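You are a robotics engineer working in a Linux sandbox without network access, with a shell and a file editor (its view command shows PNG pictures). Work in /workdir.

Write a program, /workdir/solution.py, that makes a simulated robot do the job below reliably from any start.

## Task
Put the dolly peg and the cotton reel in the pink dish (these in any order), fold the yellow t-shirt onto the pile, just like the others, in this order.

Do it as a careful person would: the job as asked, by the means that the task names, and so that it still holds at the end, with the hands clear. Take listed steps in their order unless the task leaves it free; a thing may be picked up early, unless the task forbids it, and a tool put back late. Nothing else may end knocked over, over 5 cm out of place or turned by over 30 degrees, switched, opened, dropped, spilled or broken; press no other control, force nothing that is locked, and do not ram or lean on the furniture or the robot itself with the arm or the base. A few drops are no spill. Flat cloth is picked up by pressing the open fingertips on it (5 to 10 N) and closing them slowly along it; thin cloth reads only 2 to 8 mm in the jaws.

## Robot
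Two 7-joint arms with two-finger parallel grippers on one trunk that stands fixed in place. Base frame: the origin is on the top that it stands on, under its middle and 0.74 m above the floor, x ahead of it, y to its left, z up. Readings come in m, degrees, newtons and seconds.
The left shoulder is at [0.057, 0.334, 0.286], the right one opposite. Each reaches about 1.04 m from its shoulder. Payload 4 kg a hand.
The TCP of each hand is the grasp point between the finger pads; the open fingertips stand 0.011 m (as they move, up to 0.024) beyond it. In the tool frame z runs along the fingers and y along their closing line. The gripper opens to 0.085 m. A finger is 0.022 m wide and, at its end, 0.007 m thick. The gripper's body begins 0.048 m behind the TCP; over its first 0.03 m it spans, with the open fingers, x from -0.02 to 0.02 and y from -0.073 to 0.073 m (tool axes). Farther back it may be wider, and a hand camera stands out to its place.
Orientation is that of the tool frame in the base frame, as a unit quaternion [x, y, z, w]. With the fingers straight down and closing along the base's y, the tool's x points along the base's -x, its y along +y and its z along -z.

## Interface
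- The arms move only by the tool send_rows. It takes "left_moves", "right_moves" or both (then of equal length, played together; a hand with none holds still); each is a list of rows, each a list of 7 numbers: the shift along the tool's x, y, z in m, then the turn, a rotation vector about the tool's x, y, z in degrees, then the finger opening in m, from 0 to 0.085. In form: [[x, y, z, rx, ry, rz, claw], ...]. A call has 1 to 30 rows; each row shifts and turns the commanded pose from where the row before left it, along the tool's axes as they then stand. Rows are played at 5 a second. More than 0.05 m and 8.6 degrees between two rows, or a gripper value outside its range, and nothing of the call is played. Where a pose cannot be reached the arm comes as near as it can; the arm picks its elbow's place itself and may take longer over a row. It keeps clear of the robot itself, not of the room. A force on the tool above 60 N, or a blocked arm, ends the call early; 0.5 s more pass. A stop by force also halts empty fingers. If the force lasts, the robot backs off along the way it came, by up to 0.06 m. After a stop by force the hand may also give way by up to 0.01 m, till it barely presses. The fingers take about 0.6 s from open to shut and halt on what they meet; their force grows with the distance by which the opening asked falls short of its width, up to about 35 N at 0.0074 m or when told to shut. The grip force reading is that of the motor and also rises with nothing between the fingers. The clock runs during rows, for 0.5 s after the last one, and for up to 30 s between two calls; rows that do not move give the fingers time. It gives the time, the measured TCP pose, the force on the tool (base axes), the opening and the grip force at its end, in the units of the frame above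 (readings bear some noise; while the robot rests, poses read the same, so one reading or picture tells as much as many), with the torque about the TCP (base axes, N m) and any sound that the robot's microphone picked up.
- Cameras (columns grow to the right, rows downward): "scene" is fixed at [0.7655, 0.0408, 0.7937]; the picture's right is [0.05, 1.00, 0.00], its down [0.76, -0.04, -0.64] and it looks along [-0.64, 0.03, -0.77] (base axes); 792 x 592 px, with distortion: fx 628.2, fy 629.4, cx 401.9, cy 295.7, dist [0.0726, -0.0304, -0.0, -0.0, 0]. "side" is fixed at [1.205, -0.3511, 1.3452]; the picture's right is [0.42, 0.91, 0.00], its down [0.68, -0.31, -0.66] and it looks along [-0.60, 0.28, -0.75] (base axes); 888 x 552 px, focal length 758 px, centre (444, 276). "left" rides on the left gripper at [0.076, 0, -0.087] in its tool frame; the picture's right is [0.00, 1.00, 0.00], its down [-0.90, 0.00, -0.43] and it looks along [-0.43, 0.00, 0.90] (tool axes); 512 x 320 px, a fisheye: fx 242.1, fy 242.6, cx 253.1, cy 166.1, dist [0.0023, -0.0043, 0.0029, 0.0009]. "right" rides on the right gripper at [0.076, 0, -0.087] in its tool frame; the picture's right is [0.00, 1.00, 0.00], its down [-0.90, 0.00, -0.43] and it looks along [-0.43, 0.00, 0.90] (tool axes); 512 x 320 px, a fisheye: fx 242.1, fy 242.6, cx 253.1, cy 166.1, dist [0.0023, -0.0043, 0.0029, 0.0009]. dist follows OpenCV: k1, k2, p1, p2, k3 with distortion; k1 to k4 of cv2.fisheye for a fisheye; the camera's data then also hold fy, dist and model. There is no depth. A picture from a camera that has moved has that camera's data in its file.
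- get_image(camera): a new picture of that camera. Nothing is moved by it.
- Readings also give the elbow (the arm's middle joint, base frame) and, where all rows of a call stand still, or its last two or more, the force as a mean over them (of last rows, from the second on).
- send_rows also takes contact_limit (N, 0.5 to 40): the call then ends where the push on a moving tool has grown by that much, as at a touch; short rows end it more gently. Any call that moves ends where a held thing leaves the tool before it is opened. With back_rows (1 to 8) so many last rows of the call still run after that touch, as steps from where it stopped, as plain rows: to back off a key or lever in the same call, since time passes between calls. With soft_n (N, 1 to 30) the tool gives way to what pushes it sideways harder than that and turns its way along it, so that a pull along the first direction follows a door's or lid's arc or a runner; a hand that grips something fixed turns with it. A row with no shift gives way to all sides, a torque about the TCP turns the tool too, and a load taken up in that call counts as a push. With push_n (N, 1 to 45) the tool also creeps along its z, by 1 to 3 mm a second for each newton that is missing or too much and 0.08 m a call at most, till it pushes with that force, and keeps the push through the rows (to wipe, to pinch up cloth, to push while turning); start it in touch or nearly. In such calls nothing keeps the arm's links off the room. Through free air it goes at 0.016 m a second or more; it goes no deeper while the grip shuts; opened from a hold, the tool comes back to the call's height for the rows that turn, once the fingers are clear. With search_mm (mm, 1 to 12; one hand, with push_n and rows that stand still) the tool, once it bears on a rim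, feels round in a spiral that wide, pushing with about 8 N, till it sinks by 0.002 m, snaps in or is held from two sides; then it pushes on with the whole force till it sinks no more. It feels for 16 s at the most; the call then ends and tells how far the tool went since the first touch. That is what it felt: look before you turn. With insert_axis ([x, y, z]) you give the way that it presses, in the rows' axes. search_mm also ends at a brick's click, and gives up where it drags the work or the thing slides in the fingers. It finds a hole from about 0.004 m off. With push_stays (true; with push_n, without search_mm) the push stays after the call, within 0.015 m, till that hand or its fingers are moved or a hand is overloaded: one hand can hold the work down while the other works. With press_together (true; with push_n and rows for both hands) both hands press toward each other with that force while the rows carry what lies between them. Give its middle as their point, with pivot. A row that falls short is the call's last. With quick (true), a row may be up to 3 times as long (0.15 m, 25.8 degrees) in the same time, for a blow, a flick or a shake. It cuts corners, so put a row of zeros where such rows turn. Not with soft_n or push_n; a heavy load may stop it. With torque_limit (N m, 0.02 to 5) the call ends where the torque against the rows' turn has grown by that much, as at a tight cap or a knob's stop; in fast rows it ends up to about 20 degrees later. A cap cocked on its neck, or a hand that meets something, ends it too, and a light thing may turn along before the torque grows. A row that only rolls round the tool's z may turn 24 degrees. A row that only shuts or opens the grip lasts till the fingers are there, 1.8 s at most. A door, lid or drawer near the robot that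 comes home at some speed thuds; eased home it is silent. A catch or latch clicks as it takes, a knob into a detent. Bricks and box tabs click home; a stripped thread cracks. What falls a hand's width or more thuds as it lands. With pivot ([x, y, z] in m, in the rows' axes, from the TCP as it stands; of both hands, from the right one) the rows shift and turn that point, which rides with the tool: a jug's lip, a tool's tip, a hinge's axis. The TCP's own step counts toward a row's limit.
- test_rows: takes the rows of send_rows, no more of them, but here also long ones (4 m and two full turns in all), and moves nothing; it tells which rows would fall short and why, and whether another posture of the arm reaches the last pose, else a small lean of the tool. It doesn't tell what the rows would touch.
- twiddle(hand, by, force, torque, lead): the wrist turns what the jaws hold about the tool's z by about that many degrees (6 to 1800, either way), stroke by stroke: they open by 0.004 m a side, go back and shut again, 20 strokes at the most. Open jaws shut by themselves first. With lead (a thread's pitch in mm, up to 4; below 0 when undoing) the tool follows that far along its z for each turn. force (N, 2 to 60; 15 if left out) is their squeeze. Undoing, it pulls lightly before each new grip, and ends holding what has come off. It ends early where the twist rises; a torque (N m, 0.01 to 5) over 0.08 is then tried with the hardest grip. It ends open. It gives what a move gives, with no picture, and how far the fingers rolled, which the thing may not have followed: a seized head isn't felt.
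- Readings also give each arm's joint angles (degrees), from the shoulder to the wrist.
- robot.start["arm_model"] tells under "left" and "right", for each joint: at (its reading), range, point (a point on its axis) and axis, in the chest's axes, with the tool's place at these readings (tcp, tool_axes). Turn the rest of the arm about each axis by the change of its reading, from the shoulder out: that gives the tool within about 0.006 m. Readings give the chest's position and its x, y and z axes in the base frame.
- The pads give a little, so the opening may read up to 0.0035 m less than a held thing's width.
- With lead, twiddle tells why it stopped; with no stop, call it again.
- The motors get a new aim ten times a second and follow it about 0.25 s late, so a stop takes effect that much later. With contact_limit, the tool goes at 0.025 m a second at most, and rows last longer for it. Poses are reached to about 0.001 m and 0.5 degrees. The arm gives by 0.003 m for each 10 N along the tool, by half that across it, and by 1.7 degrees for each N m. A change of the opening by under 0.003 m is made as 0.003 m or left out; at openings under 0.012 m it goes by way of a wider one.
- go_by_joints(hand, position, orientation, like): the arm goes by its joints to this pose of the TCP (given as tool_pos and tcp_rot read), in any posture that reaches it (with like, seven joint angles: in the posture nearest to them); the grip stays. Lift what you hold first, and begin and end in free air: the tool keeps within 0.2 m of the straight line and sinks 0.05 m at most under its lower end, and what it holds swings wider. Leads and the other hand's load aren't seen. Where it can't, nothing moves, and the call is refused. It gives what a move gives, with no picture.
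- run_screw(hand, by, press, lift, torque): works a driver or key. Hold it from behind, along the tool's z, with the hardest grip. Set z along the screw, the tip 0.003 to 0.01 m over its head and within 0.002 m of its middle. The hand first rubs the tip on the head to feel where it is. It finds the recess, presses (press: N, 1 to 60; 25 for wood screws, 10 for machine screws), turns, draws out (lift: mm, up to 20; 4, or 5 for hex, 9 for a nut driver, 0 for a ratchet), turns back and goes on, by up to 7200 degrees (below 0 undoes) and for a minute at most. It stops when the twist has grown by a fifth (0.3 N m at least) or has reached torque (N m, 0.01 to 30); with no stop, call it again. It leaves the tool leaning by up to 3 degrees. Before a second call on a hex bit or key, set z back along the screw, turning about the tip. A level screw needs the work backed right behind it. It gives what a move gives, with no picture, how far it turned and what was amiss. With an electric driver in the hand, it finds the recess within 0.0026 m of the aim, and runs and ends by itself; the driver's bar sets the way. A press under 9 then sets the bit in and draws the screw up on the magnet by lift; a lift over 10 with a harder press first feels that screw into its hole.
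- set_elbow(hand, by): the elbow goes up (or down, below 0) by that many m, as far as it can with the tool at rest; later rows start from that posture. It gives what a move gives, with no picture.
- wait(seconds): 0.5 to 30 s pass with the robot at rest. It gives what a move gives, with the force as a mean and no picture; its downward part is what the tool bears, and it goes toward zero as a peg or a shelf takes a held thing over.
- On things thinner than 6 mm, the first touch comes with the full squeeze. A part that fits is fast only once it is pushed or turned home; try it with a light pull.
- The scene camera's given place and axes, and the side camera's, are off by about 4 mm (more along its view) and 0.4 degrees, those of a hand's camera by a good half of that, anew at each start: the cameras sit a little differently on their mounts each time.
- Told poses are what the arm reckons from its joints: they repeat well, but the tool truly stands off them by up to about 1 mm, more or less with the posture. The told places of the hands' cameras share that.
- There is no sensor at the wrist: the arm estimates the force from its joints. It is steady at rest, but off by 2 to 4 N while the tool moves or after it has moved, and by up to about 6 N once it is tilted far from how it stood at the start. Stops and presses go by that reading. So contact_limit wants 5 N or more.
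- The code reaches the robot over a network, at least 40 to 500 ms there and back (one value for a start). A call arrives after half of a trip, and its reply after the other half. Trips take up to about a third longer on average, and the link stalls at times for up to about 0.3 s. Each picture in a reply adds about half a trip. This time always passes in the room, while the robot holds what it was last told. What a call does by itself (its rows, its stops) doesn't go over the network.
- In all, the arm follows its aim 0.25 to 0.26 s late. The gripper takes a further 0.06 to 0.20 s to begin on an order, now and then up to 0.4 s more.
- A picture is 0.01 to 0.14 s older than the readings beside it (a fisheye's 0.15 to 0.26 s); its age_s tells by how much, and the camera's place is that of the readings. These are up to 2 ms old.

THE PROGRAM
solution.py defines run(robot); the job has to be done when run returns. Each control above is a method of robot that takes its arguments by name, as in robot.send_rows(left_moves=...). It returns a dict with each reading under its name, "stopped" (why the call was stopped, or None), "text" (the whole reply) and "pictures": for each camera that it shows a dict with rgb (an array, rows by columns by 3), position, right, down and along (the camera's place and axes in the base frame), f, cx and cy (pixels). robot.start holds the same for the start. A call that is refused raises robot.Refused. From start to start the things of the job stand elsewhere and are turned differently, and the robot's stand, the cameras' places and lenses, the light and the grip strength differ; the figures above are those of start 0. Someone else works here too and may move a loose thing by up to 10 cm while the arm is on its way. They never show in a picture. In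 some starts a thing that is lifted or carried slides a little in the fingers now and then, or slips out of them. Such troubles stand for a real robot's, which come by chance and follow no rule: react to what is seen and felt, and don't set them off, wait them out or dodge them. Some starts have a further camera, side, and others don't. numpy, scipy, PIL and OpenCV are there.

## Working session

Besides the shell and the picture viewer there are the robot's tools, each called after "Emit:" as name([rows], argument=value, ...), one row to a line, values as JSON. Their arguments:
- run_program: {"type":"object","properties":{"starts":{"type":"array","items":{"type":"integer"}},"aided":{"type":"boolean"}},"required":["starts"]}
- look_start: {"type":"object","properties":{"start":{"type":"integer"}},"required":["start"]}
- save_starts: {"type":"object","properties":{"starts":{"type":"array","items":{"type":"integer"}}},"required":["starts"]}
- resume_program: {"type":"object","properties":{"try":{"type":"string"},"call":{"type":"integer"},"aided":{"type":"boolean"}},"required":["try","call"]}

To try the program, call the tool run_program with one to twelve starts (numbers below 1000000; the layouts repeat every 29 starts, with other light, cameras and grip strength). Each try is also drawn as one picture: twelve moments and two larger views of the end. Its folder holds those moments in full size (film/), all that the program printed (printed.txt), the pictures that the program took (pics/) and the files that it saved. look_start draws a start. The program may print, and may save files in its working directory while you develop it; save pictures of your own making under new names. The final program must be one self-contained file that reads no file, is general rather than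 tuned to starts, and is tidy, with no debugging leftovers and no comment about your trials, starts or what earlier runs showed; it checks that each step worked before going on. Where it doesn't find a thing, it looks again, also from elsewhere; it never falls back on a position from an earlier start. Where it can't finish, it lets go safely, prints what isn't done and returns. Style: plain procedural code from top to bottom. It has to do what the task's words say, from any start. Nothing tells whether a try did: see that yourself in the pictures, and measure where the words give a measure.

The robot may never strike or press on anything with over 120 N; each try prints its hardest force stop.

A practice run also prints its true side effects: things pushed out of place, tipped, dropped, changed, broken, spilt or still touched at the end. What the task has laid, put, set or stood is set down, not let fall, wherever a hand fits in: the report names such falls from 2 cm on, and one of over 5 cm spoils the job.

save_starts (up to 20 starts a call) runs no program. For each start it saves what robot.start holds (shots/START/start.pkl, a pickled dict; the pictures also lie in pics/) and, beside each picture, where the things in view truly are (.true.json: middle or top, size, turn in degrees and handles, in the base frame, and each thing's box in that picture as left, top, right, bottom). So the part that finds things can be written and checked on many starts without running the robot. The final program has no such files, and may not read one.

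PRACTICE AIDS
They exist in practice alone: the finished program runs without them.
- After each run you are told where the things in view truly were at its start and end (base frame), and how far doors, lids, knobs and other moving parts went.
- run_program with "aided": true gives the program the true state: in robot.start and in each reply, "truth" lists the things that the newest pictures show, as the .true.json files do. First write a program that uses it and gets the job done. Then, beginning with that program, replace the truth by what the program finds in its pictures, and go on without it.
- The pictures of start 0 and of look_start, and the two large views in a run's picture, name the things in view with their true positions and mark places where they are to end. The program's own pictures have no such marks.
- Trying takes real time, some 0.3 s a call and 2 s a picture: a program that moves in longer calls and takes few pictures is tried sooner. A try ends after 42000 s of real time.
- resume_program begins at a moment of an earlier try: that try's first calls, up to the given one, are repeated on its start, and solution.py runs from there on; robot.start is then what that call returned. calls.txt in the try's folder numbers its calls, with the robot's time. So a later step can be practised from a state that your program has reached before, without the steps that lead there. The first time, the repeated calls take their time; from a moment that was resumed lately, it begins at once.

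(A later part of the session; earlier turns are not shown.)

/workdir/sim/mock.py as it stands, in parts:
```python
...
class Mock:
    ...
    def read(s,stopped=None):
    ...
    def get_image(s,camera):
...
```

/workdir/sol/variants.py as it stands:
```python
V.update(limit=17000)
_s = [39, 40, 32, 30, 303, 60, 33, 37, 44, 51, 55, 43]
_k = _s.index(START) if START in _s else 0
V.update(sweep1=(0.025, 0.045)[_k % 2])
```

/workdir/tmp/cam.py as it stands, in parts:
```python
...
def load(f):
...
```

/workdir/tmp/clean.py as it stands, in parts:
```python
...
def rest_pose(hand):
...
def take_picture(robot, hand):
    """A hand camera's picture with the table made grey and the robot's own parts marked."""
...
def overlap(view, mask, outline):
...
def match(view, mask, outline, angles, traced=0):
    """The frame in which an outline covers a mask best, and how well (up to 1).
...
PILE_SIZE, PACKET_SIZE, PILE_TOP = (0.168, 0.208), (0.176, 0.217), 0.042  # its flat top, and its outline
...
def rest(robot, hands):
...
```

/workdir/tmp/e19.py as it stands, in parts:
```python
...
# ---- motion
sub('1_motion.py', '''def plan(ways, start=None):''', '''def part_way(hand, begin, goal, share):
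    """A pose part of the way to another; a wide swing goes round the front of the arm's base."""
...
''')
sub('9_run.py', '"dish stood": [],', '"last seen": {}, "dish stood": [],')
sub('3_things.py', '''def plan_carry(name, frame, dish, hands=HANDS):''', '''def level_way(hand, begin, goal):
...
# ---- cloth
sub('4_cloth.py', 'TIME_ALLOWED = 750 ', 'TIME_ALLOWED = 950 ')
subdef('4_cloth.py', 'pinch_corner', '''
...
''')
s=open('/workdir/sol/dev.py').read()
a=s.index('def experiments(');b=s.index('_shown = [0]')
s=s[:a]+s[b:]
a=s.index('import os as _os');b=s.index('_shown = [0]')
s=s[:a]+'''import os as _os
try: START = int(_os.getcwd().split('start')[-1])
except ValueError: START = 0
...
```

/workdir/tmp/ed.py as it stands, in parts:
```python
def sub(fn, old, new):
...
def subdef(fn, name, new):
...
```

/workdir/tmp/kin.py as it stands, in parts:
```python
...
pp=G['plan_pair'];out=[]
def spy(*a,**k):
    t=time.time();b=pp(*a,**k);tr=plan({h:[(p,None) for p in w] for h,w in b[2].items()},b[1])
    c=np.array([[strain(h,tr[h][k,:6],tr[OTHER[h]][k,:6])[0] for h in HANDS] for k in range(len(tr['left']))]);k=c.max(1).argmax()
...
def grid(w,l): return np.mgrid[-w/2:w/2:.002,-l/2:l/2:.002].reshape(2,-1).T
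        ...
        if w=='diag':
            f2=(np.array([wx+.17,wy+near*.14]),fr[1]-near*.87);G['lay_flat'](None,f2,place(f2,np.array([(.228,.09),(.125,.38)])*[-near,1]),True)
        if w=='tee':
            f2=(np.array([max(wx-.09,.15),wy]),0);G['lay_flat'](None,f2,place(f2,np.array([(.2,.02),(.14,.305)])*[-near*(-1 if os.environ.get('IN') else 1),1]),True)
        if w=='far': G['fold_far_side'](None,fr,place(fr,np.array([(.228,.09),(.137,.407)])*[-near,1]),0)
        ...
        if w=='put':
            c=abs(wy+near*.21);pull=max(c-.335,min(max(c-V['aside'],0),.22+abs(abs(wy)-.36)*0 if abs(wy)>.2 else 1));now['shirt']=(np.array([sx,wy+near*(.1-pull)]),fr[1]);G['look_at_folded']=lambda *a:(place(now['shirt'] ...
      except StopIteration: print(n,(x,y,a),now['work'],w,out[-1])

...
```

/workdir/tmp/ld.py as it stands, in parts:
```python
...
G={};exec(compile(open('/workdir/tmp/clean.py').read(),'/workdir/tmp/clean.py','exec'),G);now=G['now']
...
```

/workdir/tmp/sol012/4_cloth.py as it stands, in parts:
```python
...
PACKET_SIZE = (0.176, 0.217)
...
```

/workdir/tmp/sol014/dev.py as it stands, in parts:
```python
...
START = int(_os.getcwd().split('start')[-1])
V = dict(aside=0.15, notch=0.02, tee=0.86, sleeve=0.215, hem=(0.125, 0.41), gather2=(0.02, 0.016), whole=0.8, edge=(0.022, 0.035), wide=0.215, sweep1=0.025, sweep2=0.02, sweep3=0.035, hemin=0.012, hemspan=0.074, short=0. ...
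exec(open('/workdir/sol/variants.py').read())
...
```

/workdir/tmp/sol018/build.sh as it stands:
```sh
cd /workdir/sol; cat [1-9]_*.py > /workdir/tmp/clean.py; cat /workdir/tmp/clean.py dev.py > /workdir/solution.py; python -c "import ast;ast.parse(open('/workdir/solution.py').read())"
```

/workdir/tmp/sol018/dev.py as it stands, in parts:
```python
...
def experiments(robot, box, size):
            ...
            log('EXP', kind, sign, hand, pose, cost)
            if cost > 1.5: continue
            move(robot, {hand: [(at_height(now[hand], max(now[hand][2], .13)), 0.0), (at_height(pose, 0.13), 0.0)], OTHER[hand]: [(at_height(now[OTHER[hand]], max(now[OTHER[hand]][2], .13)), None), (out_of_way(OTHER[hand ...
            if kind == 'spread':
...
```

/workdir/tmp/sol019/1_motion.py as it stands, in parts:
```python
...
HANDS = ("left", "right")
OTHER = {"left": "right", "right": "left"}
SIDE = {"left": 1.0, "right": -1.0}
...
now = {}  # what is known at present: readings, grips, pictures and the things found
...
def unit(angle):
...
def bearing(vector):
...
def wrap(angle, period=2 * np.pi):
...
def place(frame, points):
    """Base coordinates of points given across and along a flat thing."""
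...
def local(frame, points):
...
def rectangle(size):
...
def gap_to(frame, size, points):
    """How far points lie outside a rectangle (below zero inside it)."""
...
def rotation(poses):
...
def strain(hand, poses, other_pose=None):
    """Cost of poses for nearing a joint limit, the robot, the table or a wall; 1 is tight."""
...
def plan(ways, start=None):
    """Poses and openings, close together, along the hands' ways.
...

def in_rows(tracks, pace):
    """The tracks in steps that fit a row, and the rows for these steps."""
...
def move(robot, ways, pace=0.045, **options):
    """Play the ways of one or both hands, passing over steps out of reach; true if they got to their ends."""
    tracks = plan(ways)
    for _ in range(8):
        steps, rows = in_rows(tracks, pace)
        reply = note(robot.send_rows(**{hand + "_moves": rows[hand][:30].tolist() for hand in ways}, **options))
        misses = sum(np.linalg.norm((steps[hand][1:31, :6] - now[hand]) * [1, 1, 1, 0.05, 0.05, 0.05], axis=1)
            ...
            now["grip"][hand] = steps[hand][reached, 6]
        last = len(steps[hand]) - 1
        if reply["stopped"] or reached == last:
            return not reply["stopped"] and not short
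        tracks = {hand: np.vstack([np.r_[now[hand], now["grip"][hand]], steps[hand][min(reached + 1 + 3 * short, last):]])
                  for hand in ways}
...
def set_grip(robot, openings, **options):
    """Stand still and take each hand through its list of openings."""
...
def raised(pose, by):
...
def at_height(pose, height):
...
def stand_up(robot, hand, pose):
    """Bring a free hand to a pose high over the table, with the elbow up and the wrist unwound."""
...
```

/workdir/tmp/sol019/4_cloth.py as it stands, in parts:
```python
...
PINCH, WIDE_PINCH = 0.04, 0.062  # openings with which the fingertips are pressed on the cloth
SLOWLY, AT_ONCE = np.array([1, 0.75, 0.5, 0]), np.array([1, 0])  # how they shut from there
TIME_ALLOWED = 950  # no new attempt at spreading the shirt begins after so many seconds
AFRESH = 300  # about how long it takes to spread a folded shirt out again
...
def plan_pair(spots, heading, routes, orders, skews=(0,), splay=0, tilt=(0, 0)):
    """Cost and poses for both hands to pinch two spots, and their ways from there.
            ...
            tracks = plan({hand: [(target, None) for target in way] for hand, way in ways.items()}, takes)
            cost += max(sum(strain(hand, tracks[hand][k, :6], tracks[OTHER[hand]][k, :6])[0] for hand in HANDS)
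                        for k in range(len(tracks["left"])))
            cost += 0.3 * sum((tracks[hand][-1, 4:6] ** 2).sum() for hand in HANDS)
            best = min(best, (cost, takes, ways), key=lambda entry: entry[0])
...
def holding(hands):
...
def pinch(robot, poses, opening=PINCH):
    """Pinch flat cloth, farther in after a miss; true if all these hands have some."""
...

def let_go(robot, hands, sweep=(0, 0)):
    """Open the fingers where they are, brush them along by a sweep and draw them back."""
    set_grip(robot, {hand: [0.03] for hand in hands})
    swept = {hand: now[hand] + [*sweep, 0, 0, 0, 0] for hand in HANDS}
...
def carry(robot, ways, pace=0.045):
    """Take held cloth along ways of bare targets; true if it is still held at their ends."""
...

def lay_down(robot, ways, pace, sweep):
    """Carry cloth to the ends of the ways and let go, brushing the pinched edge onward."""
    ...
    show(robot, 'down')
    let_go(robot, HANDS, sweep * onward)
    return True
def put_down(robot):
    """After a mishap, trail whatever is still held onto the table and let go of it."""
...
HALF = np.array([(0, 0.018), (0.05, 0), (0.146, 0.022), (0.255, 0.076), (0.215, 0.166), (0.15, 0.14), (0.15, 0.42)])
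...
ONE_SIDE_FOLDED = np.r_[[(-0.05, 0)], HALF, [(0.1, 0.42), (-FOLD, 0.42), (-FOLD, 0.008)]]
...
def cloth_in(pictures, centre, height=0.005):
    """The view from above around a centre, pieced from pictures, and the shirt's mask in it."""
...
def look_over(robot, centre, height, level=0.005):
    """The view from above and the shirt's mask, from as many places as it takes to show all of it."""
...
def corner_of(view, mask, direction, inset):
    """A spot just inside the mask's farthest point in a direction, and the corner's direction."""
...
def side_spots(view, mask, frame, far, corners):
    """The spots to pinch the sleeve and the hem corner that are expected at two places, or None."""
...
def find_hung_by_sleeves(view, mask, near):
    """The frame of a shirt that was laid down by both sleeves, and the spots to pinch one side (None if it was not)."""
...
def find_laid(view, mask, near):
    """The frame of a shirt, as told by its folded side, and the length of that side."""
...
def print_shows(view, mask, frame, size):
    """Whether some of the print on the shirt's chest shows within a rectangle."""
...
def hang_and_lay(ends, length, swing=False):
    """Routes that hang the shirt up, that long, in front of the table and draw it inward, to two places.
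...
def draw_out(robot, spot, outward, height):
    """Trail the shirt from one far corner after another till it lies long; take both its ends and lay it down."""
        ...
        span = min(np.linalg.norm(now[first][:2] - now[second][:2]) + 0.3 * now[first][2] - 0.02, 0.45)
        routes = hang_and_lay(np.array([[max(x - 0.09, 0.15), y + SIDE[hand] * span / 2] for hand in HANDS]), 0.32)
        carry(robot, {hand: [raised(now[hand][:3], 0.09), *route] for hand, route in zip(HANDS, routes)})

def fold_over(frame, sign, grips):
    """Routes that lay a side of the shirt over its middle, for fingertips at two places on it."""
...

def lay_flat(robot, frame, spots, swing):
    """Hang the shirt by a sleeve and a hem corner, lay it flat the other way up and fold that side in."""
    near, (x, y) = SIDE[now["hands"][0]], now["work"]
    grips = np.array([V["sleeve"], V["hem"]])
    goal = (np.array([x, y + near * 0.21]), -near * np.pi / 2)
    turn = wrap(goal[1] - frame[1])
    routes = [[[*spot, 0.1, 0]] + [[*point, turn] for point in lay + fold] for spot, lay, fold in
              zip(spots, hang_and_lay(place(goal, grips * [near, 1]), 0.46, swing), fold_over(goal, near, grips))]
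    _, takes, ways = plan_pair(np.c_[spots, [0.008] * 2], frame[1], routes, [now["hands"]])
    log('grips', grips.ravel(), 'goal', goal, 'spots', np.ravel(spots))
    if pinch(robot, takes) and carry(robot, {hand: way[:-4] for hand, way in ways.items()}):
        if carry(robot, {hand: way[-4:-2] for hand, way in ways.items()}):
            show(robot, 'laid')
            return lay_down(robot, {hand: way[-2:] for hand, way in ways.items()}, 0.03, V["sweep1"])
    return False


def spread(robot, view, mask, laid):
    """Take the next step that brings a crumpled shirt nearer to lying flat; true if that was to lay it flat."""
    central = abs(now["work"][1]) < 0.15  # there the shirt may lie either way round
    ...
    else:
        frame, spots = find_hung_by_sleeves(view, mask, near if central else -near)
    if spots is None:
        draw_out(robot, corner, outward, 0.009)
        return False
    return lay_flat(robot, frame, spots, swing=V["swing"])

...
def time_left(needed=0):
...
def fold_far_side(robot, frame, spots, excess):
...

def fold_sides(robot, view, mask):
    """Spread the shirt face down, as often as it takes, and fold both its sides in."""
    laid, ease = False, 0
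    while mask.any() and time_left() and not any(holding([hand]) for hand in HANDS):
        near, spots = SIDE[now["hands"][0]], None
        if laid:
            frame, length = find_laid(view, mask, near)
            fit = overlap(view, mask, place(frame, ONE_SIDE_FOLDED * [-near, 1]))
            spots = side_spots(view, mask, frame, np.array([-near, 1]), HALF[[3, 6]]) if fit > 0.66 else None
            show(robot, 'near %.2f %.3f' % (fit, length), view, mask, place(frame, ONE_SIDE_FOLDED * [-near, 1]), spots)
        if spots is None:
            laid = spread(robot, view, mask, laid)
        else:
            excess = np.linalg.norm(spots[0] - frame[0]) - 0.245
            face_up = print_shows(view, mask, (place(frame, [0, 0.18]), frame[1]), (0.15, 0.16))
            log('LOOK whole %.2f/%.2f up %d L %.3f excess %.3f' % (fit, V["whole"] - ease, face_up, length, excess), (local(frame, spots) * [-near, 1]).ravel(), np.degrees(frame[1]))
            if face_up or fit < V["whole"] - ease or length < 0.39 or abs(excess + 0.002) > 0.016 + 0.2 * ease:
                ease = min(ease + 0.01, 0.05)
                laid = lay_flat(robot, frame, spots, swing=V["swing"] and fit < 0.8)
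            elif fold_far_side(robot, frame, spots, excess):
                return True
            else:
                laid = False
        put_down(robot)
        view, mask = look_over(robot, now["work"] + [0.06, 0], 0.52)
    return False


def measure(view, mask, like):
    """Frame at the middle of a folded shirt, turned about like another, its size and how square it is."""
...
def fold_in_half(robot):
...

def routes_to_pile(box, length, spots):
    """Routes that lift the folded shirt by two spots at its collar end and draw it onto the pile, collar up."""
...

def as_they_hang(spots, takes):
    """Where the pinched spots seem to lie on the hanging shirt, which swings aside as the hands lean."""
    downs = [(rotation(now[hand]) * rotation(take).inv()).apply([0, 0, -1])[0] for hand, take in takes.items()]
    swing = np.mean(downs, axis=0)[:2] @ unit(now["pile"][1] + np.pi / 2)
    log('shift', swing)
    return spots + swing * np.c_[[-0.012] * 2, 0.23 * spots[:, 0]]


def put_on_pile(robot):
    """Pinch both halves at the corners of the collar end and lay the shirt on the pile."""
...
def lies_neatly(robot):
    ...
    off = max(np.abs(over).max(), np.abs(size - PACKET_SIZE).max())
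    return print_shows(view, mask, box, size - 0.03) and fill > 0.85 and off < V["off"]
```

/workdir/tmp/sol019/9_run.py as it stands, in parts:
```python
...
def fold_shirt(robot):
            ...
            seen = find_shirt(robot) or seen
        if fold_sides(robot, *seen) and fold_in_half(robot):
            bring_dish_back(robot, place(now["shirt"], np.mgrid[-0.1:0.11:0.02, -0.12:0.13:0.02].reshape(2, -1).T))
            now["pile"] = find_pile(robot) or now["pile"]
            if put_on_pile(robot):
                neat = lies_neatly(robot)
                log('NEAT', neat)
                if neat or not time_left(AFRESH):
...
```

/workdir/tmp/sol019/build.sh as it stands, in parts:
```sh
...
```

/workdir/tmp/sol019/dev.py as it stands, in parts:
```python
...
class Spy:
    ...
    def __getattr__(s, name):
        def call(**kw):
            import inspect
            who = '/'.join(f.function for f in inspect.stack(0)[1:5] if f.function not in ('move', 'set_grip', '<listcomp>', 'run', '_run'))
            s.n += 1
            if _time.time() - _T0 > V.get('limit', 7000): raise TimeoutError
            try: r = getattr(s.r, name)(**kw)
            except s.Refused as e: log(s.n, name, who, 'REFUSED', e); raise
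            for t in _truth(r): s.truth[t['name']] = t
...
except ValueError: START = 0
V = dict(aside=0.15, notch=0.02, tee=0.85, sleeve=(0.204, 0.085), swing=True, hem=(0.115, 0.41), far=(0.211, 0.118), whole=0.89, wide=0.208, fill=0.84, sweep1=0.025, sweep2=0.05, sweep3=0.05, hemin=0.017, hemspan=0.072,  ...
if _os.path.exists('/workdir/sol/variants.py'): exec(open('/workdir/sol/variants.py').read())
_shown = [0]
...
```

```bash
cd /workdir/tmp; cat ed.py; cat > e20.py <<'E'
from ed import *
M='1_motion.py';C='4_cloth.py';R='9_run.py'
sub(M,'''def in_rows(tracks, pace):''','''def tightest(tracks):
    """The greatest strain on both arms together along their tracks."""
    return max(strain("left", left[:6], right[:6])[0] + strain("right", right[:6], left[:6])[0]
               for left, right in zip(tracks["left"], tracks["right"]))


def in_rows(tracks, pace):''')
sub(M,'''    tracks = plan(ways)
    for _ in range(8):
        steps, rows = in_rows(tracks, pace)
''','''    tracks, stuck = plan(ways), 0
    for _ in range(8):
        steps, rows = in_rows(tracks, pace)
''')
sub(M,'''        last = len(steps[hand]) - 1
        if reply["stopped"] or reached == last:
''','''        last = len(steps[hand]) - 1
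        stuck = stuck + 1 if short and reached == 1 else 0
        if reply["stopped"] or reached == last or stuck == 3:
''')
subdef(M,'travel','''def clear_ways(goals):
    """Ways up and over to poses: for two hands that would meet, one after the other, the first by the front."""
    up = {hand: (at_height(now[hand][:3], 0.13) if now[hand][2] < 0.11 else None, None) for hand in goals}
    choices, stay = [{hand: [up[hand], (goal, 0.0)] for hand, goal in goals.items()}], (None, None)
    if len(goals) == 1 or tightest(plan(choices[0])) < 2.5:
        return choices[0]
    for first, second in (HANDS, HANDS[::-1]):
        for front in (None, [0.47, now[first][1], 0.3]):
            choices.append({first: [up[first], (front, None), (goals[first], 0.0), stay],
                            second: [up[second], stay, stay, (goals[second], 0.0)]})
    return min(choices, key=lambda ways: tightest(plan(ways)) + 0.3 * (ways is not choices[0]))


def travel(robot, goals):
    """Take free hands to poses with their fingers shut; by the joints where rows leave an arm awry."""
    move(robot, clear_ways(goals))
    for hand, goal in goals.items():
        angles = now["reply"][hand + "_joint angles"]
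        awry = abs(angles[2]) > 25 or abs(angles[4]) > 90 or angles[5] < 0
        if now[hand][2] > 0.12 and goal[2] > 0.17 and (awry or np.linalg.norm(now[hand][:3] - goal[:3]) > 0.03):
            stand_up(robot, hand, goal)
''')
sub(C,'''            cost += max(sum(strain(hand, tracks[hand][k, :6], tracks[OTHER[hand]][k, :6])[0] for hand in HANDS)
                        for k in range(len(tracks["left"])))
            cost += 0.3 * sum(''','''            cost += tightest(tracks) + 0.3 * sum(''')
sub(C,'''TIME_ALLOWED = 950 ''','''TIME_ALLOWED = 1500 ''')
sub(C,'''def let_go(robot, hands, sweep=(0, 0)):''','''def let_go(robot, hands, sweep=(0, 0), opening=0.03):''')
sub(C,'''    set_grip(robot, {hand: [0.03] for hand in hands})''','''    set_grip(robot, {hand: [opening] for hand in hands})''')
sub(C,'''def lay_down(robot, ways, pace, sweep):''','''def lay_down(robot, ways, pace, sweep, opening=0.03):''')
sub(C,'''    let_go(robot, HANDS, sweep * onward)''','''    let_go(robot, HANDS, sweep * onward, opening)''')
sub(C,'''        routes = hang_and_lay(np.array([[max(x - 0.09, 0.15), y + SIDE[hand] * span / 2] for hand in HANDS]), 0.32)
''','''        inner = max(x - 0.09, 0.15, now["table"][1][0] - V["tx"])
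        routes = hang_and_lay(np.array([[inner, y + SIDE[hand] * span / 2] for hand in HANDS]), 0.32)
''')
subdef(C,'lay_flat','''def lay_flat(robot, frame, spots, swing):
    """Hang the shirt by a sleeve and a hem corner, lay it flat the other way up and fold that side in."""
    near, (x, y) = SIDE[now["hands"][0]], now["work"]
    overhangs = spots[1][0] > now["table"][1][0] - 0.035  # then the hem is pinched short of its corner
    grips = np.array([V["sleeve"], (0.115, 0.385 if overhangs else 0.41)])
    goal = (np.array([x, y + near * 0.21]), -near * np.pi / 2)
    turn = wrap(goal[1] - frame[1])
    routes = [[[*spot, 0.1, 0]] + [[*point, turn] for point in lay + fold] for spot, lay, fold in
              zip(spots, hang_and_lay(place(goal, grips * [near, 1]), 0.46, swing), fold_over(goal, near, grips))]
    cost, takes, ways = plan_pair(np.c_[spots, [0.008] * 2], frame[1], routes, [now["hands"]])
    log('grips', grips.ravel(), 'goal', goal, 'spots', np.ravel(spots))
    if cost > 8 or not pinch(robot, takes):
        put_down(robot)
        draw_out(robot, spots[1], bearing(spots[1] - now["cloth"]), 0.009)
        return False
    return (carry(robot, {hand: way[:-4] for hand, way in ways.items()})
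            and carry(robot, {hand: way[-4:-2] for hand, way in ways.items()})
            and lay_down(robot, {hand: way[-2:] for hand, way in ways.items()}, 0.03, V["sweep1"]))
''')
sub(C,'''        frame, spots = find_hung_by_sleeves(view, mask, near if central else -near)
''','''        frame, spots = find_hung_by_sleeves(view, mask, near if central else -near)
        if np.linalg.norm(corner - middle) > 0.2:  # what hung lowest is most likely a sleeve
            corner, outward = corner_of(view, mask, unit(0), 0.019)
''')
sub(C,'''    return lay_flat(robot, frame, spots, swing=V["swing"])''','''    return lay_flat(robot, frame, spots, swing=True)''')
subdef(C,'fold_sides','''def fold_sides(robot, view, mask):
    """Spread the shirt face down, as often as it takes, and fold both its sides in."""
    lays = 0  # how often in a row it has been laid flat
    while mask.any() and time_left() and not any(holding([hand]) for hand in HANDS):
        near, spots = SIDE[now["hands"][0]], None
        if lays:
            frame, length = find_laid(view, mask, near)
            fit = overlap(view, mask, place(frame, ONE_SIDE_FOLDED * [-near, 1]))
            spots = side_spots(view, mask, frame, np.array([-near, 1]), HALF[[3, 6]]) if fit > 0.66 else None
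            show(robot, 'near %.2f %.3f' % (fit, length), view, mask, place(frame, ONE_SIDE_FOLDED * [-near, 1]), spots, cam=False)
        if spots is None:
            laid = spread(robot, view, mask, lays > 0)
        else:
            excess, wanted = np.linalg.norm(spots[0] - frame[0]) - 0.245, 0.88 if time_left(AFRESH) else 0.84
            smooth = fit > wanted and length > 0.39 and -0.03 < excess < 0.018
            face_up = print_shows(view, mask, (place(frame, [0, 0.18]), frame[1]), (0.15, 0.16))
            log('LOOK whole %.2f/%.2f up %d L %.3f excess %.3f' % (fit, wanted, face_up, length, excess), (local(frame, spots) * [-near, 1]).ravel(), np.degrees(frame[1]))
            laid = False
            if lays >= 3 and fit < wanted - 0.02 or lays >= 5 and not smooth:  # a pleat that this hold does not undo
                draw_out(robot, spots[0], bearing(spots[0] - now["cloth"]), 0.009)
            elif face_up or not smooth:
                laid = lay_flat(robot, frame, spots, swing=fit < 0.8)
            elif fold_far_side(robot, frame, spots, excess):
                return True
        lays = lays + 1 if laid else 0
        put_down(robot)
        view, mask = look_over(robot, now["work"] + [0.06, 0], 0.52)
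    return False
''')
subdef(C,'routes_to_pile','''def routes_to_pile(box, length, spots, base):
    """Routes that lift the folded shirt by two spots at its collar end and draw it onto the pile, collar up.

    From the table it is turned over on the way; from the top of the pile it is only laid anew.
    """
    pile, grip = now["pile"], spots[:, 1].mean()
    hang, over = length / 2 - grip - WIDE_PINCH / 2, 1 if base == 0 else -1
    turn, top = wrap(pile[1] + (1 + over) * np.pi / 2 - box[1]), PILE_TOP + hang + 0.07
    # A step: the place between the hands, its height, their turn, and how far the shirt has tipped over.
    steps = [(place(box, [0, grip + along]), base + height, 0, tip)
             for along, height, tip in ((0.03, 0.05, 15), (0.075, 0.085, 35))]
    begin, first, last = place(box, [0, length / 2 - 0.02]), PACKET_SIZE[1] / 2 + 0.03, length / 2 - hang + V["back"]
    steps += [(begin + share * (place(pile, [0, first]) - begin), top, turn * min(1.5 * share, 1), 90)
              for share in np.linspace(0, 1, 7)]
    steps += [(place(pile, [0, first + share * (last - first)]), PILE_TOP + V["endz"] + rise * (hang - 0.025), turn, 90 + over * tip)
              for share, rise, tip in ((0, 1, 0), (0.37, 0.85, 25), (0.68, 0.55, 50), (0.9, 0.17, 75), (1, 0, 90))]
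    return np.array([[[*place((point, box[1] + by), [across, deeper * np.cos(np.radians(tip))]),
                       height - deeper * np.sin(np.radians(tip)), by] for point, height, by, tip in steps]
                     for across, deeper in spots - [0, grip]])
''')
subdef(C,'as_they_hang','''def as_they_hang(spots, takes):
    """Where the pinched spots seem to lie on the hanging shirt, which swings aside as the hands lean."""
    downs = [(rotation(now[hand]) * rotation(take).inv()).apply([0, 0, -1])[0] for hand, take in takes.items()]
    first, second = (now[hand] for hand in takes)
    swing = np.mean(downs, axis=0)[:2] @ unit(bearing(second - first))
    log('shift', swing)
    return spots + swing * np.c_[[-0.012] * 2, 0.23 * spots[:, 0]]
''')
subdef(C,'put_on_pile','''def put_on_pile(robot, base):
    """Pinch both halves of the shirt, which lies that high, at the corners of its collar end and lay it on the pile."""
    for grip, inset, splay, tilt in V["grips"]:
        packet = look_at_folded(robot, 0.42, base + 0.015, (0.175, 0.26))
        if packet is None:
            return False
        box, (width, length) = now["shirt"], packet[1]
        across, along = local(box, packet[0]).T
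        sides = np.percentile(across[along < 0.05 - length / 2], [1, 99]) + [inset, -inset]
        spots = np.array([(side, along[np.abs(across - side) < 0.01].min() + grip) for side in sides])
        log('spots', spots.ravel(), width, length)
        cost, takes, ways = plan_pair(np.c_[place(box, spots), [base + 0.012] * 2], box[1] + np.pi / 2,
                                      routes_to_pile(box, length, spots, base), [HANDS, HANDS[::-1]],
                                      range(-30, 31, 10), splay, tilt * unit(box[1]))
        if cost > 8:
            return False
        if pinch(robot, takes, WIDE_PINCH) and carry(robot, {hand: way[:2] for hand, way in ways.items()}, 0.03):
            view, mask = cloth_in([take_picture(robot, hand) for hand in HANDS], box[0], base + 0.005)
            bare = ((place(box, [0, 0.025 - length / 2]), box[1]), (width, 0.04))
            under = view["known"] & (gap_to(*bare, view["xy"]) < 0)
            show(robot, 'lifted %d %d' % ((mask & under).sum(), under.sum()), view, mask, place(bare[0], rectangle(bare[1])))
            if (mask & under).sum() <= V["left"] * under.sum():
                if not carry(robot, {hand: way[2:-5] for hand, way in ways.items()}, 0.035):
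                    return False
                show(robot, 'over')
                for way, route in zip(ways.values(), routes_to_pile(box, length, as_they_hang(spots, takes), base)):
                    way[:, :3] = route[:, :3]
                now["shirt"] = now["pile"]
                return lay_down(robot, {hand: way[-5:] for hand, way in ways.items()}, 0.025, V["sweep3"], V["open3"])
            back = {hand: [way[0][:3], raised(takes[hand], 0.012)[:3]] for hand, way in ways.items()}
            lay_down(robot, back, 0.03, 0.02)
        put_down(robot)
    return False
''')
sub(C,'''fill > 0.85 and off < V["off"]''','''fill > 0.85 and off < (V["off"] if time_left(AFRESH) else 0.025)''')
sub(R,'''        if fold_sides(robot, *seen) and fold_in_half(robot):
''','''        if fold_sides(robot, *seen) and fold_in_half(robot):
            rest(robot, HANDS)
''')
sub(R,'''            if put_on_pile(robot):
                neat = lies_neatly(robot)
''','''            if put_on_pile(robot, 0):
                neat = lies_neatly(robot) or put_on_pile(robot, PILE_TOP) and lies_neatly(robot)
''')
E
python e20.py; cd ..; python - <<'E'
s=open('sol/dev.py').read()
s=s.replace("sweep1=0.025, sweep2=0.05, sweep3=0.05,","sweep1=0.04, sweep2=0.05, sweep3=0.06, open3=0.05, tx=0.35,").replace("short=0.065","short=0.05").replace("off=0.025","off=0.02")
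open('sol/dev.py','w').write(s)
E
sh sol/build.sh; cd tmp; sed -i "s/f2=(np.array(\[max(wx-.09,.15),wy\]),0)/f2=(np.array([max(wx-.09,.15,now['table'][1][0]-V['tx']),wy]),0)/; s/f2=(np.array(\[wx+.17,wy+near\*.14\])/f2=(np.array([wx+.17+max(now['table'][1][0]-V['tx']-max(wx-.09,.15),0),wy+near*.14])/; s/G\['put_on_pile'\](None)/G['put_on_pile'](None,0)/" kin.py; python - <<'E'
s=open('kin.py').read()
s=s.replace("      except StopIteration: print(n","        if w=='again':\n            now['shirt']=(now['pile'][0]+eval(os.environ.get('OFF','0')),now['pile'][1]+float(os.environ.get('TURN',0)));G['look_at_folded']=lambda *a:(place(now['shirt'],grid(.18,.21)),np.array([.18,.21]));G['put_on_pile'](None,.042)\n      except StopIteration: print(n")
open('kin.py','w').write(s)
E
for tx in 0.45 0.38 0.35 0.32; do echo tx $tx; V="dict(tx=$tx)" IN=1 python kin.py tee,diag 10,11 | cut -c1-170; done; python kin.py again | cut -c1-170
```

```text
def sub(fn, old, new):
    fn='/workdir/sol/'+fn
    s=open(fn).read()
    assert s.count(old)==1, (fn, old, s.count(old))
    open(fn,'w').write(s.replace(old,new))
def subdef(fn, name, new):
    fn='/workdir/sol/'+fn
    s=open(fn).read()
    a=s.index('def '+name+'(')
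    b=s.find('\n\n\n',a)
    if b<0: b=len(s.rstrip('\n'))
    open(fn,'w').write(s[:a]+new.strip('\n')+s[b:])
tx 0.45
10 (0.218, -0.049, 178.5) [0.27 0.36] tee 1.1 L0.3 R0.3 @0/38 take l(  -0|-16   0) r(   0|  0   0) end l( -90| -3  -2) r( -90| -9   8) 0.8s
10 (0.218, -0.049, 178.5) [0.27 0.36] diag 0.0 L0.0 R0.0 @9/37 take l(  40|  0   0) r(  40|  0   0) end l(  90| -0  -6) r(  90|  1   1) 0.6s
11 (0.233, 0.042, 195) [0.27  0.405] tee 11.0 L2.2 R2.6 @0/38 take l(   0|-16  -0) r(   0|  4   0) end l( -90| -0  -2) r( -90|-10   9) 1.4s
11 (0.233, 0.042, 195) [0.27  0.405] diag 0.1 L0.0 R0.0 @8/37 take l(  40|  0   0) r(  40|  0   0) end l(  90| -3  -1) r(  90| -3   1) 0.6s
tx 0.38
10 (0.218, -0.049, 178.5) [0.27 0.36] tee 1.2 L0.1 R0.3 @0/38 take l(  -0| -4   0) r( 180|  8  -0) end l( -90| -2  -1) r(  90|  1   1) 1.1s
10 (0.218, -0.049, 178.5) [0.27 0.36] diag 0.2 L0.0 R0.0 @21/37 take l(  40| 21  18) r(  40|  3   3) end l(  90| -2  -6) r(  90|  0   1) 0.8s
11 (0.233, 0.042, 195) [0.27  0.405] tee 10.1 L2.6 R2.4 @0/38 take l(   0| -4  -0) r(   0| 16   0) end l( -90| -0  -2) r( -90| -8  10) 1.4s
11 (0.233, 0.042, 195) [0.27  0.405] diag 0.2 L0.0 R0.0 @11/37 take l(-140| 15  13) r(  40|  0   0) end l( -90| -1  -0) r(  90| -2   1) 0.6s
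tx 0.35
10 (0.218, -0.049, 178.5) [0.27 0.36] tee 1.1 L0.4 R0.0 @0/38 take l(  -0|  4  -0) r( 180| 16  -0) end l( -90| -5  -0) r(  90|  3   2) 0.8s
10 (0.218, -0.049, 178.5) [0.27 0.36] diag 2.3 L0.9 R0.0 @0/37 take l(  40| 28  23) r(  40|  9   8) end l(  90| -0  -5) r(  90|  0   1) 1.4s
11 (0.233, 0.042, 195) [0.27  0.405] tee 10.4 L2.3 R2.8 @0/38 take l(   0|  0   0) r( 180| 20  -0) end l( -90| -0  -0) r(  90| -2   1) 1.4s
11 (0.233, 0.042, 195) [0.27  0.405] diag 2.7 L1.1 R0.0 @0/37 take l(  40| 28  23) r(  40|  9   8) end l(  90| -2  -1) r(  90| -1   3) 1.4s
tx 0.32
10 (0.218, -0.049, 178.5) [0.27 0.36] tee 1.7 L0.4 R0.3 @0/38 take l(   0|  8   0) r( 180| 20  -0) end l( -90| -3  -2) r(  90|  1   1) 0.9s
10 (0.218, -0.049, 178.5) [0.27 0.36] diag 11.1 L5.2 R1.9 @0/37 take l(  40| 34  28) r( 220| 12  10) end l(  90| -0  -6) r( 270| 17   9) 1.4s
11 (0.233, 0.042, 195) [0.27  0.405] tee 10.7 L3.4 R1.8 @0/38 take l(  -0|  8  -0) r( 180| 28  -0) end l( -90| -0  -1) r(  90| -1   1) 0.9s
11 (0.233, 0.042, 195) [0.27  0.405] diag 11.7 L5.5 R1.7 @0/37 take l(  40| 34  28) r( 220| 12  10) end l(  90|  2  -3) r( 270| 17  14) 1.4s
0 (0.269, 0.537, -1.5) [0.232 0.02 ] again 0.4 L0.0 R0.0 @4/17 take l(  62|  9  -5) r( -54| -6  26) end l(  88|  0  -2) r( -92|-11  33) 0.3s
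1 (0.16, 0.601, -15) [0.232 0.02 ] again 2.5 L0.0 R0.7 @0/17 take l(  48|  8  -7) r( 132|-27  46) end l(  75|  2  -1) r(  75|-26  39) 0.4s
2 (0.297, 0.005, 31.5) [ 0.25  -0.376] again 0.2 L0.0 R0.0 @12/17 take l( -85| 10   1) r( -31| -5  15) end l( -58|  4  -5) r( -58|-11  12) 0.3s
3 (0.143, 0.541, -31.5) [0.21 0.02] again 33.2 L4.7 R11.2 @0/17 take l(   2|-52 -12) r( 106|  4  26) end l(  58|  2   2) r(  58|-36  33) 0.5s
4 (0.238, -0.032, 16.5) [ 0.25  -0.397] again 0.6 L0.0 R0.0 @0/17 take l(-100|  9  -6) r( -26|-28  25) end l( -73|  3  -6) r( -73|-17  10) 0.3s
5 (0.303, 0.518, -15) [0.232 0.02 ] again 0.4 L0.0 R0.0 @16/17 take l(  48|  8  -7) r( 112| -1  30) end l(  75|  2  -1) r(  75| -1  23) 0.4s
6 (0.263, 0.54, 6) [0.232 0.02 ] again 0.3 L0.0 R0.0 @9/17 take l(  69| 10  -4) r( -47| -6  22) end l(  96|  1  -1) r( -84|-10  28) 0.4s
7 (0.321, 0.403, -6) [0.232 0.02 ] again 0.2 L0.0 R0.0 @5/17 take l(  57|  4 -12) r( -59|  5  12) end l(  84| -2  -2) r( -96|-11  22) 0.4s
8 (0.21, 0.071, -16.5) [ 0.25 -0.36] again 1.2 L0.0 R0.1 @0/17 take l(  26|-38 -31) r(  70|  4 -19) end l(  74|-18  -1) r(  74|  7  11) 0.4s
9 (0.272, 0.403, 18) [0.232 0.02 ] again 0.3 L0.0 R0.0 @7/17 take l(  81|  6 -29) r( -45|  4  10) end l( 108|-15  -7) r( -72| -3   2) 0.3s
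10 (0.218, -0.049, 178.5) [0.27 0.36] again 0.2 L0.0 R0.0 @9/17 take l( 115| -8  -8) r(  61| -5  12) end l(  88| -1 -14) r(  88| -2   9) 0.5s
11 (0.233, 0.042, 195) [0.27  0.405] again 0.2 L0.0 R0.0 @5/17 take l( 132| -5 -10) r(-102|-10   2) end l( 105| -2  -3) r( -75| -0   2) 0.5s
12 (0.267, 0.606, 4.5) [0.232 0.02 ] again 0.5 L0.0 R0.0 @6/17 take l(  68| 11  -0) r( -68| -2  34) end l(  94|  1  -0) r( -86| -6  38) 0.4s
13 (0.311, 0.273, -15) [ 0.25 -0.09] again 0.3 L0.0 R0.0 @2/17 take l(  38| -9 -20) r( 102|  8  10) end l(  75|-10  -5) r(  75|  5  14) 0.4s
14 (0.2, 0.54, -18) [0.232 0.02 ] again 5.2 L0.0 R2.2 @0/17 take l(  45| 16   1) r( 129|-15  34) end l(  72|  2  -2) r(  72|-20  29) 0.4s
15 (0.23, 0.11, 22) [ 0.25 -0.36] again 1.8 L0.5 R0.0 @0/17 take l(-245|  6  12) r( -41|  1  13) end l(-248| 12  16) r( -68| -5   6) 0.7s
16 (0.24, -0.02, 13) [ 0.25 -0.38] again 0.6 L0.0 R0.0 @0/17 take l(-104| 10  -2) r( -30|-29  29) end l( -77|  6  -5) r( -77|-14  11) 0.3s
17 (0.2, 0.55, 10) [0.232 0.02 ] again 0.8 L0.0 R0.1 @0/17 take l(  73| 10  -3) r( -33|-25  28) end l( 100|  1  -0) r( -80|-14  25) 0.4s
20 (0.29, 0.47, 12) [0.232 0.02 ] again 0.2 L0.0 R0.0 @15/17 take l(  75|  7 -14) r( -51|  3  13) end l( 102| -2  -4) r( -78| -6  15) 0.3s
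22 (0.322, 0.61, -7.5) [0.232 0.02 ] again 0.6 L0.0 R0.0 @15/17 take l(  55| 11  -3) r( 100|  4  37) end l(  82|  1   0) r(  82|  6  37) 0.4s
23 (0.2, 0.54, -33) [0.232 0.02 ] again 11.0 L0.0 R5.1 @0/17 take l(  30|  5  -9) r( 114|-10  48) end l(  57|  2   0) r(  57|-20  32) 0.4s
24 (0.23, 0.48, 2) [0.232 0.02 ] again 0.9 L0.0 R0.1 @0/17 take l(  65|  6 -12) r( -31|-29  29) end l(  92| -3  -5) r( -88|-24  17) 0.4s
26 (0.243, 0.52, 21) [0.21 0.02] again 0.2 L0.0 R0.0 @12/17 take l(  84|  9  -9) r( -42| -5  18) end l( 111|  0  -3) r( -69| -1  18) 0.3s
27 (0.28, 0.6, -27) [0.232 0.02 ] again 0.8 L0.0 R0.0 @0/17 take l(  36|  6  -8) r( 110| -7  49) end l(  63|  0  -2) r(  63| -4  42) 0.3s
```

```bash
cd /workdir/tmp; python - <<'E'
from ed import *
sub('4_cloth.py','''    cost, takes, ways = plan_pair(np.c_[spots, [0.008] * 2], frame[1], routes, [now["hands"]])
''','''    cost, takes, ways = plan_pair(np.c_[spots, [0.008] * 2], frame[1], routes, [now["hands"]])
    if cost > 2:
        cost, takes, ways = plan_pair(np.c_[spots, [0.008] * 2], frame[1], routes, [now["hands"]], range(-45, 46, 15))
''')
s=open('kin.py').read()
s=s.replace("    t=time.time();b=pp(*a,**k);","    if os.environ.get('SK'): a=(*a[:4],range(-45,46,15))\n    t=time.time();b=pp(*a,**k);")
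open('kin.py','w').write(s)
E
sh ../sol/build.sh; for tx in 0.45 0.40 0.37; do echo tx $tx; SK=1 V="dict(tx=$tx)" IN=1 python kin.py tee,diag 10,11,2,4,15 | cut -c1-170; done; IN=1 python kin.py tee 2,4,15 | cut -c1-170; grep -m3 "^pair\|^grips" -A1 ../runs/019_start40/log.txt | cut -c1-220
```

```text
tx 0.45
10 (0.218, -0.049, 178.5) [0.27 0.36] tee 0.5 L0.1 R0.1 @0/38 take l( -15|-12   3) r(   0|  0   0) end l( -90| -3  -1) r( -90| -9   8) 1.0s
10 (0.218, -0.049, 178.5) [0.27 0.36] diag 0.0 L0.0 R0.0 @9/37 take l(  40|  0   0) r(  40|  0   0) end l(  90| -0  -6) r(  90|  1   1) 0.7s
11 (0.233, 0.042, 195) [0.27  0.405] tee 1.3 L0.0 R0.0 @33/38 take l(  45|-28 -28) r(  30|  7   4) end l( -90| -2  -2) r( -90|-10   9) 0.7s
11 (0.233, 0.042, 195) [0.27  0.405] diag 0.1 L0.0 R0.0 @8/37 take l(  40|  0   0) r(  40|  0   0) end l(  90| -3  -1) r(  90| -3   1) 0.7s
2 (0.297, 0.005, 31.5) [ 0.25  -0.376] tee 1.4 L0.1 R0.2 @0/41 take l(  30| -3  -2) r(  15|-15  -4) end l(  90| -8 -11) r(  90| -3   1) 1.0s
2 (0.297, 0.005, 31.5) [ 0.25  -0.376] diag 0.0 L0.0 R0.0 @33/40 take l( -40|  0   0) r( -40|  0   0) end l( -90| -1  -1) r( -90| -2   6) 0.7s
4 (0.238, -0.032, 16.5) [ 0.25  -0.397] tee 1.9 L0.0 R0.5 @0/41 take l( -15|  4  -1) r( -45|-28  28) end l(  90|-10 -12) r(  90| -1   2) 0.7s
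4 (0.238, -0.032, 16.5) [ 0.25  -0.397] diag 0.0 L0.0 R0.0 @24/40 take l( -40|  0   0) r( -40|  0   0) end l( -90| -2  -2) r( -90| -2   2) 0.7s
15 (0.23, 0.11, 22) [ 0.25 -0.36] tee 0.6 L0.0 R0.2 @0/41 take l(  -0|  0   0) r(  30|-10  -6) end l(  90|-10  -7) r(  90| -5   2) 0.7s
15 (0.23, 0.11, 22) [ 0.25 -0.36] diag 0.0 L0.0 R0.0 @34/40 take l( -40|  0   0) r( -40|  0   0) end l( -90|  2  -2) r( -90| -1   6) 0.7s
tx 0.40
10 (0.218, -0.049, 178.5) [0.27 0.36] tee 0.7 L0.3 R0.0 @0/38 take l( -15| -4   1) r(   0|  8   0) end l( -90| -3  -1) r( -90| -8   9) 1.3s
10 (0.218, -0.049, 178.5) [0.27 0.36] diag 0.1 L0.0 R0.0 @9/37 take l(  40| 12  10) r(  40|  0   0) end l(  90| -1  -4) r(  90|  1   1) 0.7s
11 (0.233, 0.042, 195) [0.27  0.405] tee 1.6 L0.3 R0.0 @0/38 take l(  15|-12  -3) r(  45|  8   8) end l( -90| -1  -2) r( -90| -9   9) 1.2s
11 (0.233, 0.042, 195) [0.27  0.405] diag 0.1 L0.0 R0.0 @11/37 take l(  40| 12  10) r(  40|  0   0) end l(  90|  0  -3) r(  90| -2   1) 0.7s
2 (0.297, 0.005, 31.5) [ 0.25  -0.376] tee 1.4 L0.1 R0.2 @0/41 take l(  30| -3  -2) r(  15|-15  -4) end l(  90| -8 -11) r(  90| -3   1) 1.0s
2 (0.297, 0.005, 31.5) [ 0.25  -0.376] diag 0.0 L0.0 R0.0 @33/40 take l( -40|  0   0) r( -40|  0   0) end l( -90| -1  -1) r( -90| -2   6) 0.7s
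4 (0.238, -0.032, 16.5) [ 0.25  -0.397] tee 1.9 L0.0 R0.5 @0/41 take l( -15|  4  -1) r( -45|-28  28) end l(  90|-10 -12) r(  90| -1   2) 0.8s
4 (0.238, -0.032, 16.5) [ 0.25  -0.397] diag 0.0 L0.0 R0.0 @24/40 take l( -40|  0   0) r( -40|  0   0) end l( -90| -2  -2) r( -90| -2   2) 0.7s
15 (0.23, 0.11, 22) [ 0.25 -0.36] tee 0.6 L0.0 R0.2 @0/41 take l(  -0|  0   0) r(  30|-10  -6) end l(  90|-10  -7) r(  90| -5   2) 0.9s
15 (0.23, 0.11, 22) [ 0.25 -0.36] diag 0.0 L0.0 R0.0 @34/40 take l( -40|  0   0) r( -40|  0   0) end l( -90|  2  -2) r( -90| -1   6) 0.9s
tx 0.37
10 (0.218, -0.049, 178.5) [0.27 0.36] tee 0.8 L0.1 R0.1 @0/38 take l(  15| -4  -1) r( 195| 12   3) end l( -90| -2  -3) r(  90|  3   1) 1.4s
10 (0.218, -0.049, 178.5) [0.27 0.36] diag 0.3 L0.0 R0.0 @19/37 take l(-155| 18   9) r(  40|  0   0) end l( -90| -3  -0) r(  90|  1   3) 0.6s
11 (0.233, 0.042, 195) [0.27  0.405] tee 2.0 L0.0 R0.0 @17/38 take l(  45|-28 -28) r(  30| 17  10) end l( -90| -0  -2) r( -90| -9  10) 1.1s
11 (0.233, 0.042, 195) [0.27  0.405] diag 0.3 L0.0 R0.0 @0/37 take l(-155| 14   7) r(  40|  0   0) end l( -90| -1  -2) r(  90| -2   1) 0.6s
2 (0.297, 0.005, 31.5) [ 0.25  -0.376] tee 1.4 L0.1 R0.2 @0/41 take l(  30| -3  -2) r(  15|-15  -4) end l(  90| -8 -11) r(  90| -3   1) 0.9s
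2 (0.297, 0.005, 31.5) [ 0.25  -0.376] diag 0.0 L0.0 R0.0 @33/40 take l( -40|  0   0) r( -40|  0   0) end l( -90| -1  -1) r( -90| -2   6) 0.7s
4 (0.238, -0.032, 16.5) [ 0.25  -0.397] tee 1.9 L0.0 R0.5 @0/41 take l( -15|  4  -1) r( -45|-28  28) end l(  90|-10 -12) r(  90| -1   2) 0.7s
4 (0.238, -0.032, 16.5) [ 0.25  -0.397] diag 0.0 L0.0 R0.0 @24/40 take l( -40|  0   0) r( -40|  0   0) end l( -90| -2  -2) r( -90| -2   2) 0.7s
15 (0.23, 0.11, 22) [ 0.25 -0.36] tee 0.6 L0.0 R0.2 @0/41 take l(  -0|  0   0) r(  30|-10  -6) end l(  90|-10  -7) r(  90| -5   2) 0.7s
15 (0.23, 0.11, 22) [ 0.25 -0.36] diag 0.0 L0.0 R0.0 @34/40 take l( -40|  0   0) r( -40|  0   0) end l( -90|  2  -2) r( -90| -1   6) 0.7s
2 (0.297, 0.005, 31.5) [ 0.25  -0.376] tee 2.2 L0.1 R0.9 @0/41 take l(  -0|  0   0) r(   0|-16   0) end l(  90| -9  -9) r(  90| -4   0) 0.9s
4 (0.238, -0.032, 16.5) [ 0.25  -0.397] tee 7.1 L1.9 R1.6 @0/41 take l(   0|  0   0) r(   0|-20   0) end l(  90|-11 -10) r(  90| -4   1) 1.6s
15 (0.23, 0.11, 22) [ 0.25 -0.36] tee 0.6 L0.0 R0.2 @0/41 take l(  -0| -4   0) r(   0|-16   0) end l(  90|-10  -7) r(  90| -5   2) 0.9s
pair 24.76 left [ 0.189  0.218  0.008 -0.    -0.768  0.   ] -> [ 0.294  0.534  0.018 -1.571] right [ 0.485  0.293  0.008  3.142  0.419 -0.   ] -> [0.205 0.209 0.018 1.571]
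grips [0.204 0.085 0.115 0.41 ] goal (array([0.27 , 0.619]), -1.5707963267948966) spots [0.189 0.218 0.485 0.293]
   STRAIN left 7.58 9 / 12 [ 0.189  0.218  0.093 -0.    -0.768  0.   ]
--
pair 20.82 left [ 0.191  0.22   0.008  0.    -0.768 -0.   ] -> [ 0.294  0.534  0.018 -1.571] right [0.486 0.294 0.008 0.    0.419 0.   ] -> [ 0.205  0.209  0.018 -1.571]
grips [0.204 0.085 0.115 0.41 ] goal (array([0.27 , 0.619]), -1.5707963267948966) spots [0.191 0.22  0.486 0.294]
```

```bash
cd /workdir/tmp; python - <<'E'
from ed import *
sub('4_cloth.py','''        inner = max(x - 0.09, 0.15, now["table"][1][0] - V["tx"])
        routes = hang_and_lay(np.array([[inner, y + SIDE[hand] * span / 2] for hand in HANDS]), 0.32)
''','''        routes = hang_and_lay(np.array([[max(x - 0.09, 0.15), y + SIDE[hand] * span / 2] for hand in HANDS]), 0.32)
''')
sub('4_cloth.py','    if cost > 2:\n','    if cost > 1.5:\n')
E
sed -i 's/tx=0.35/tx=0.9/' ../sol/dev.py; sh ../sol/build.sh; cat > cw.py <<'E'
from ld import *
import re,time
globals().update({k:G[k] for k in 'place unit strain HANDS OTHER SIDE rest_pose plan tightest clear_ways'.split()})
for d in sorted(glob.glob('/workdir/runs/01[89]_start*')):
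    L=open(d+'/log.txt').read().split('\n');pile=None;n=0
    for i,l in enumerate(L):
        m=re.match(r'(\d+) t=',l)
        if m: n=int(m[1]);who=l
        if l.startswith('table'):
            v=[np.array(eval(x)) for x in re.findall(r'array\((\[[^\]]*\])\)',l)];now['table']=v[:2];now['room']=v[2:]
        if l.startswith('pile'): pile=np.array(re.findall(r'\[([^\]]*)\]',l)[0].split(),float);ang=np.radians(float(l.split(']')[1].split()[0]))
        if l.startswith('SHOW down') and ('put_on_pile' in who or 'fold_in_half' in who):
            P=json.load(open(d+'/state_%03d.json'%n))['poses'];put='put_on' in who
            now['grip']={h:.03 for h in HANDS}
            for h in HANDS: now[h]=G['raised'](G['backed'](np.array(P[h])+np.r_[-.06*unit(ang)*put,0,0,0,0],P[h][2]+.04),.07)
            if put:
                h=G['nearest_hand'](pile);aside=G['out_of_way'](OTHER[h],[pile]);goals={h:G['look_pose'](h,pile,.42,aside)[0],OTHER[h]:aside}
            else: goals={h:rest_pose(h) for h in HANDS}
            t=time.time();w=clear_ways(goals);t=time.time()-t
            print(d[-12:],'put' if put else 'half','direct %.1f chosen %.1f'%(tightest(plan({h:[(g,0)] for h,g in goals.items()})),tightest(plan(w))),[(h,len(x),x[1][0] is not None) for h,x in w.items()][0],'%.1fs'%t)
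E
python cw.py | awk '$4>1.2'
```

```text
/018_start18 put direct 3.2 chosen 3.2 ('left', 2, True) 0.5s
/018_start23 put direct 6.9 chosen 6.9 ('left', 2, True) 0.3s
/018_start24 put direct 4.2 chosen 4.2 ('left', 2, True) 0.2s
/018_start27 put direct 4.4 chosen 4.4 ('left', 2, True) 0.3s
/018_start28 put direct 6.1 chosen 6.1 ('left', 2, True) 0.3s
/019_start30 put direct 3.6 chosen 3.6 ('left', 2, True) 0.4s
/019_start32 put direct 2.4 chosen 2.4 ('left', 2, True) 0.0s
/019_start33 put direct 14.4 chosen 0.8 ('left', 4, True) 0.3s
/019_start37 put direct 3.0 chosen 3.0 ('left', 2, True) 0.2s
/019_start43 put direct 2.9 chosen 2.9 ('left', 2, True) 0.3s
/019_start55 put direct 3.2 chosen 3.2 ('left', 2, True) 0.2s
```

```bash
cd /workdir; python - <<'E'
s=open('sol/dev.py').read()
s=s.replace("    if cam:\n","""    import inspect
    callers = [f.function for f in inspect.stack(0)[1:4]]
    if tag == 'down' and 'put_on_pile' in callers and now['left'][2] > 0.045:
        for h in HANDS: robot.get_image(camera=h)
    if cam and tag.split()[0] in ('down', 'lifted', 'over', 'end') and not {'lay_flat', 'fold_far_side'} & set(callers):
""")
s+='''
_neat = lies_neatly
def lies_neatly(robot):
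    neat = _neat(robot); log('REALLY', neat)
    return neat and not V.get('again')
'''
open('sol/dev.py','w').write(s)
open('sol/variants.py','w').write("V.update(limit=21000, again=True)\n")
E
sh sol/build.sh; cat sim/two.sh; sed -n 1,60p sim/go.py; ls sim
```

```text
cd /workdir/sim; prog=$1; shift
for n in "$@"; do timeout 560 python $prog $n > ../tmp/m$n.txt 2>&1 & done; wait
for n in "$@"; do echo "== $n"; uniq ../tmp/m$n.txt | cut -c1-200 | tail -6; grep -E "^LOOK|^AGAIN|^SHOW|^STEP|^pair|STRAIN|^grips|^transfer|^END|Error|line " ../tmp/mock/x_start$n/log.txt | sed -e "s/{'centre.*//" | cut -c1-200; done
import sys,os
from mock import *
from mont import mont
n=int(sys.argv[1]);seed=int(sys.argv[2]) if len(sys.argv)>2 else 0
d=f'/workdir/tmp/mock/x_start{n}';os.makedirs(d,exist_ok=True);os.chdir(d);os.system('rm -f *')
G={};exec(compile(open('/workdir/solution.py').read(),'/workdir/solution.py','exec'),G)
m=Mock(n,seed=seed);t=time.time();G['run'](m);print('sim %.0f real %.0f calls %d'%(m.t,time.time()-t,m.calls))
if m.film: mont(m.film[-48:],'film.png',8,250)
cloth.py
go.py
go2.py
go3.py
go4.py
heap0.npy
jit.py
many.sh
mock.py
r6.sh
t1.py
t2.py
t3.py
t4.py
t5.py
t6.py
two.sh
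```

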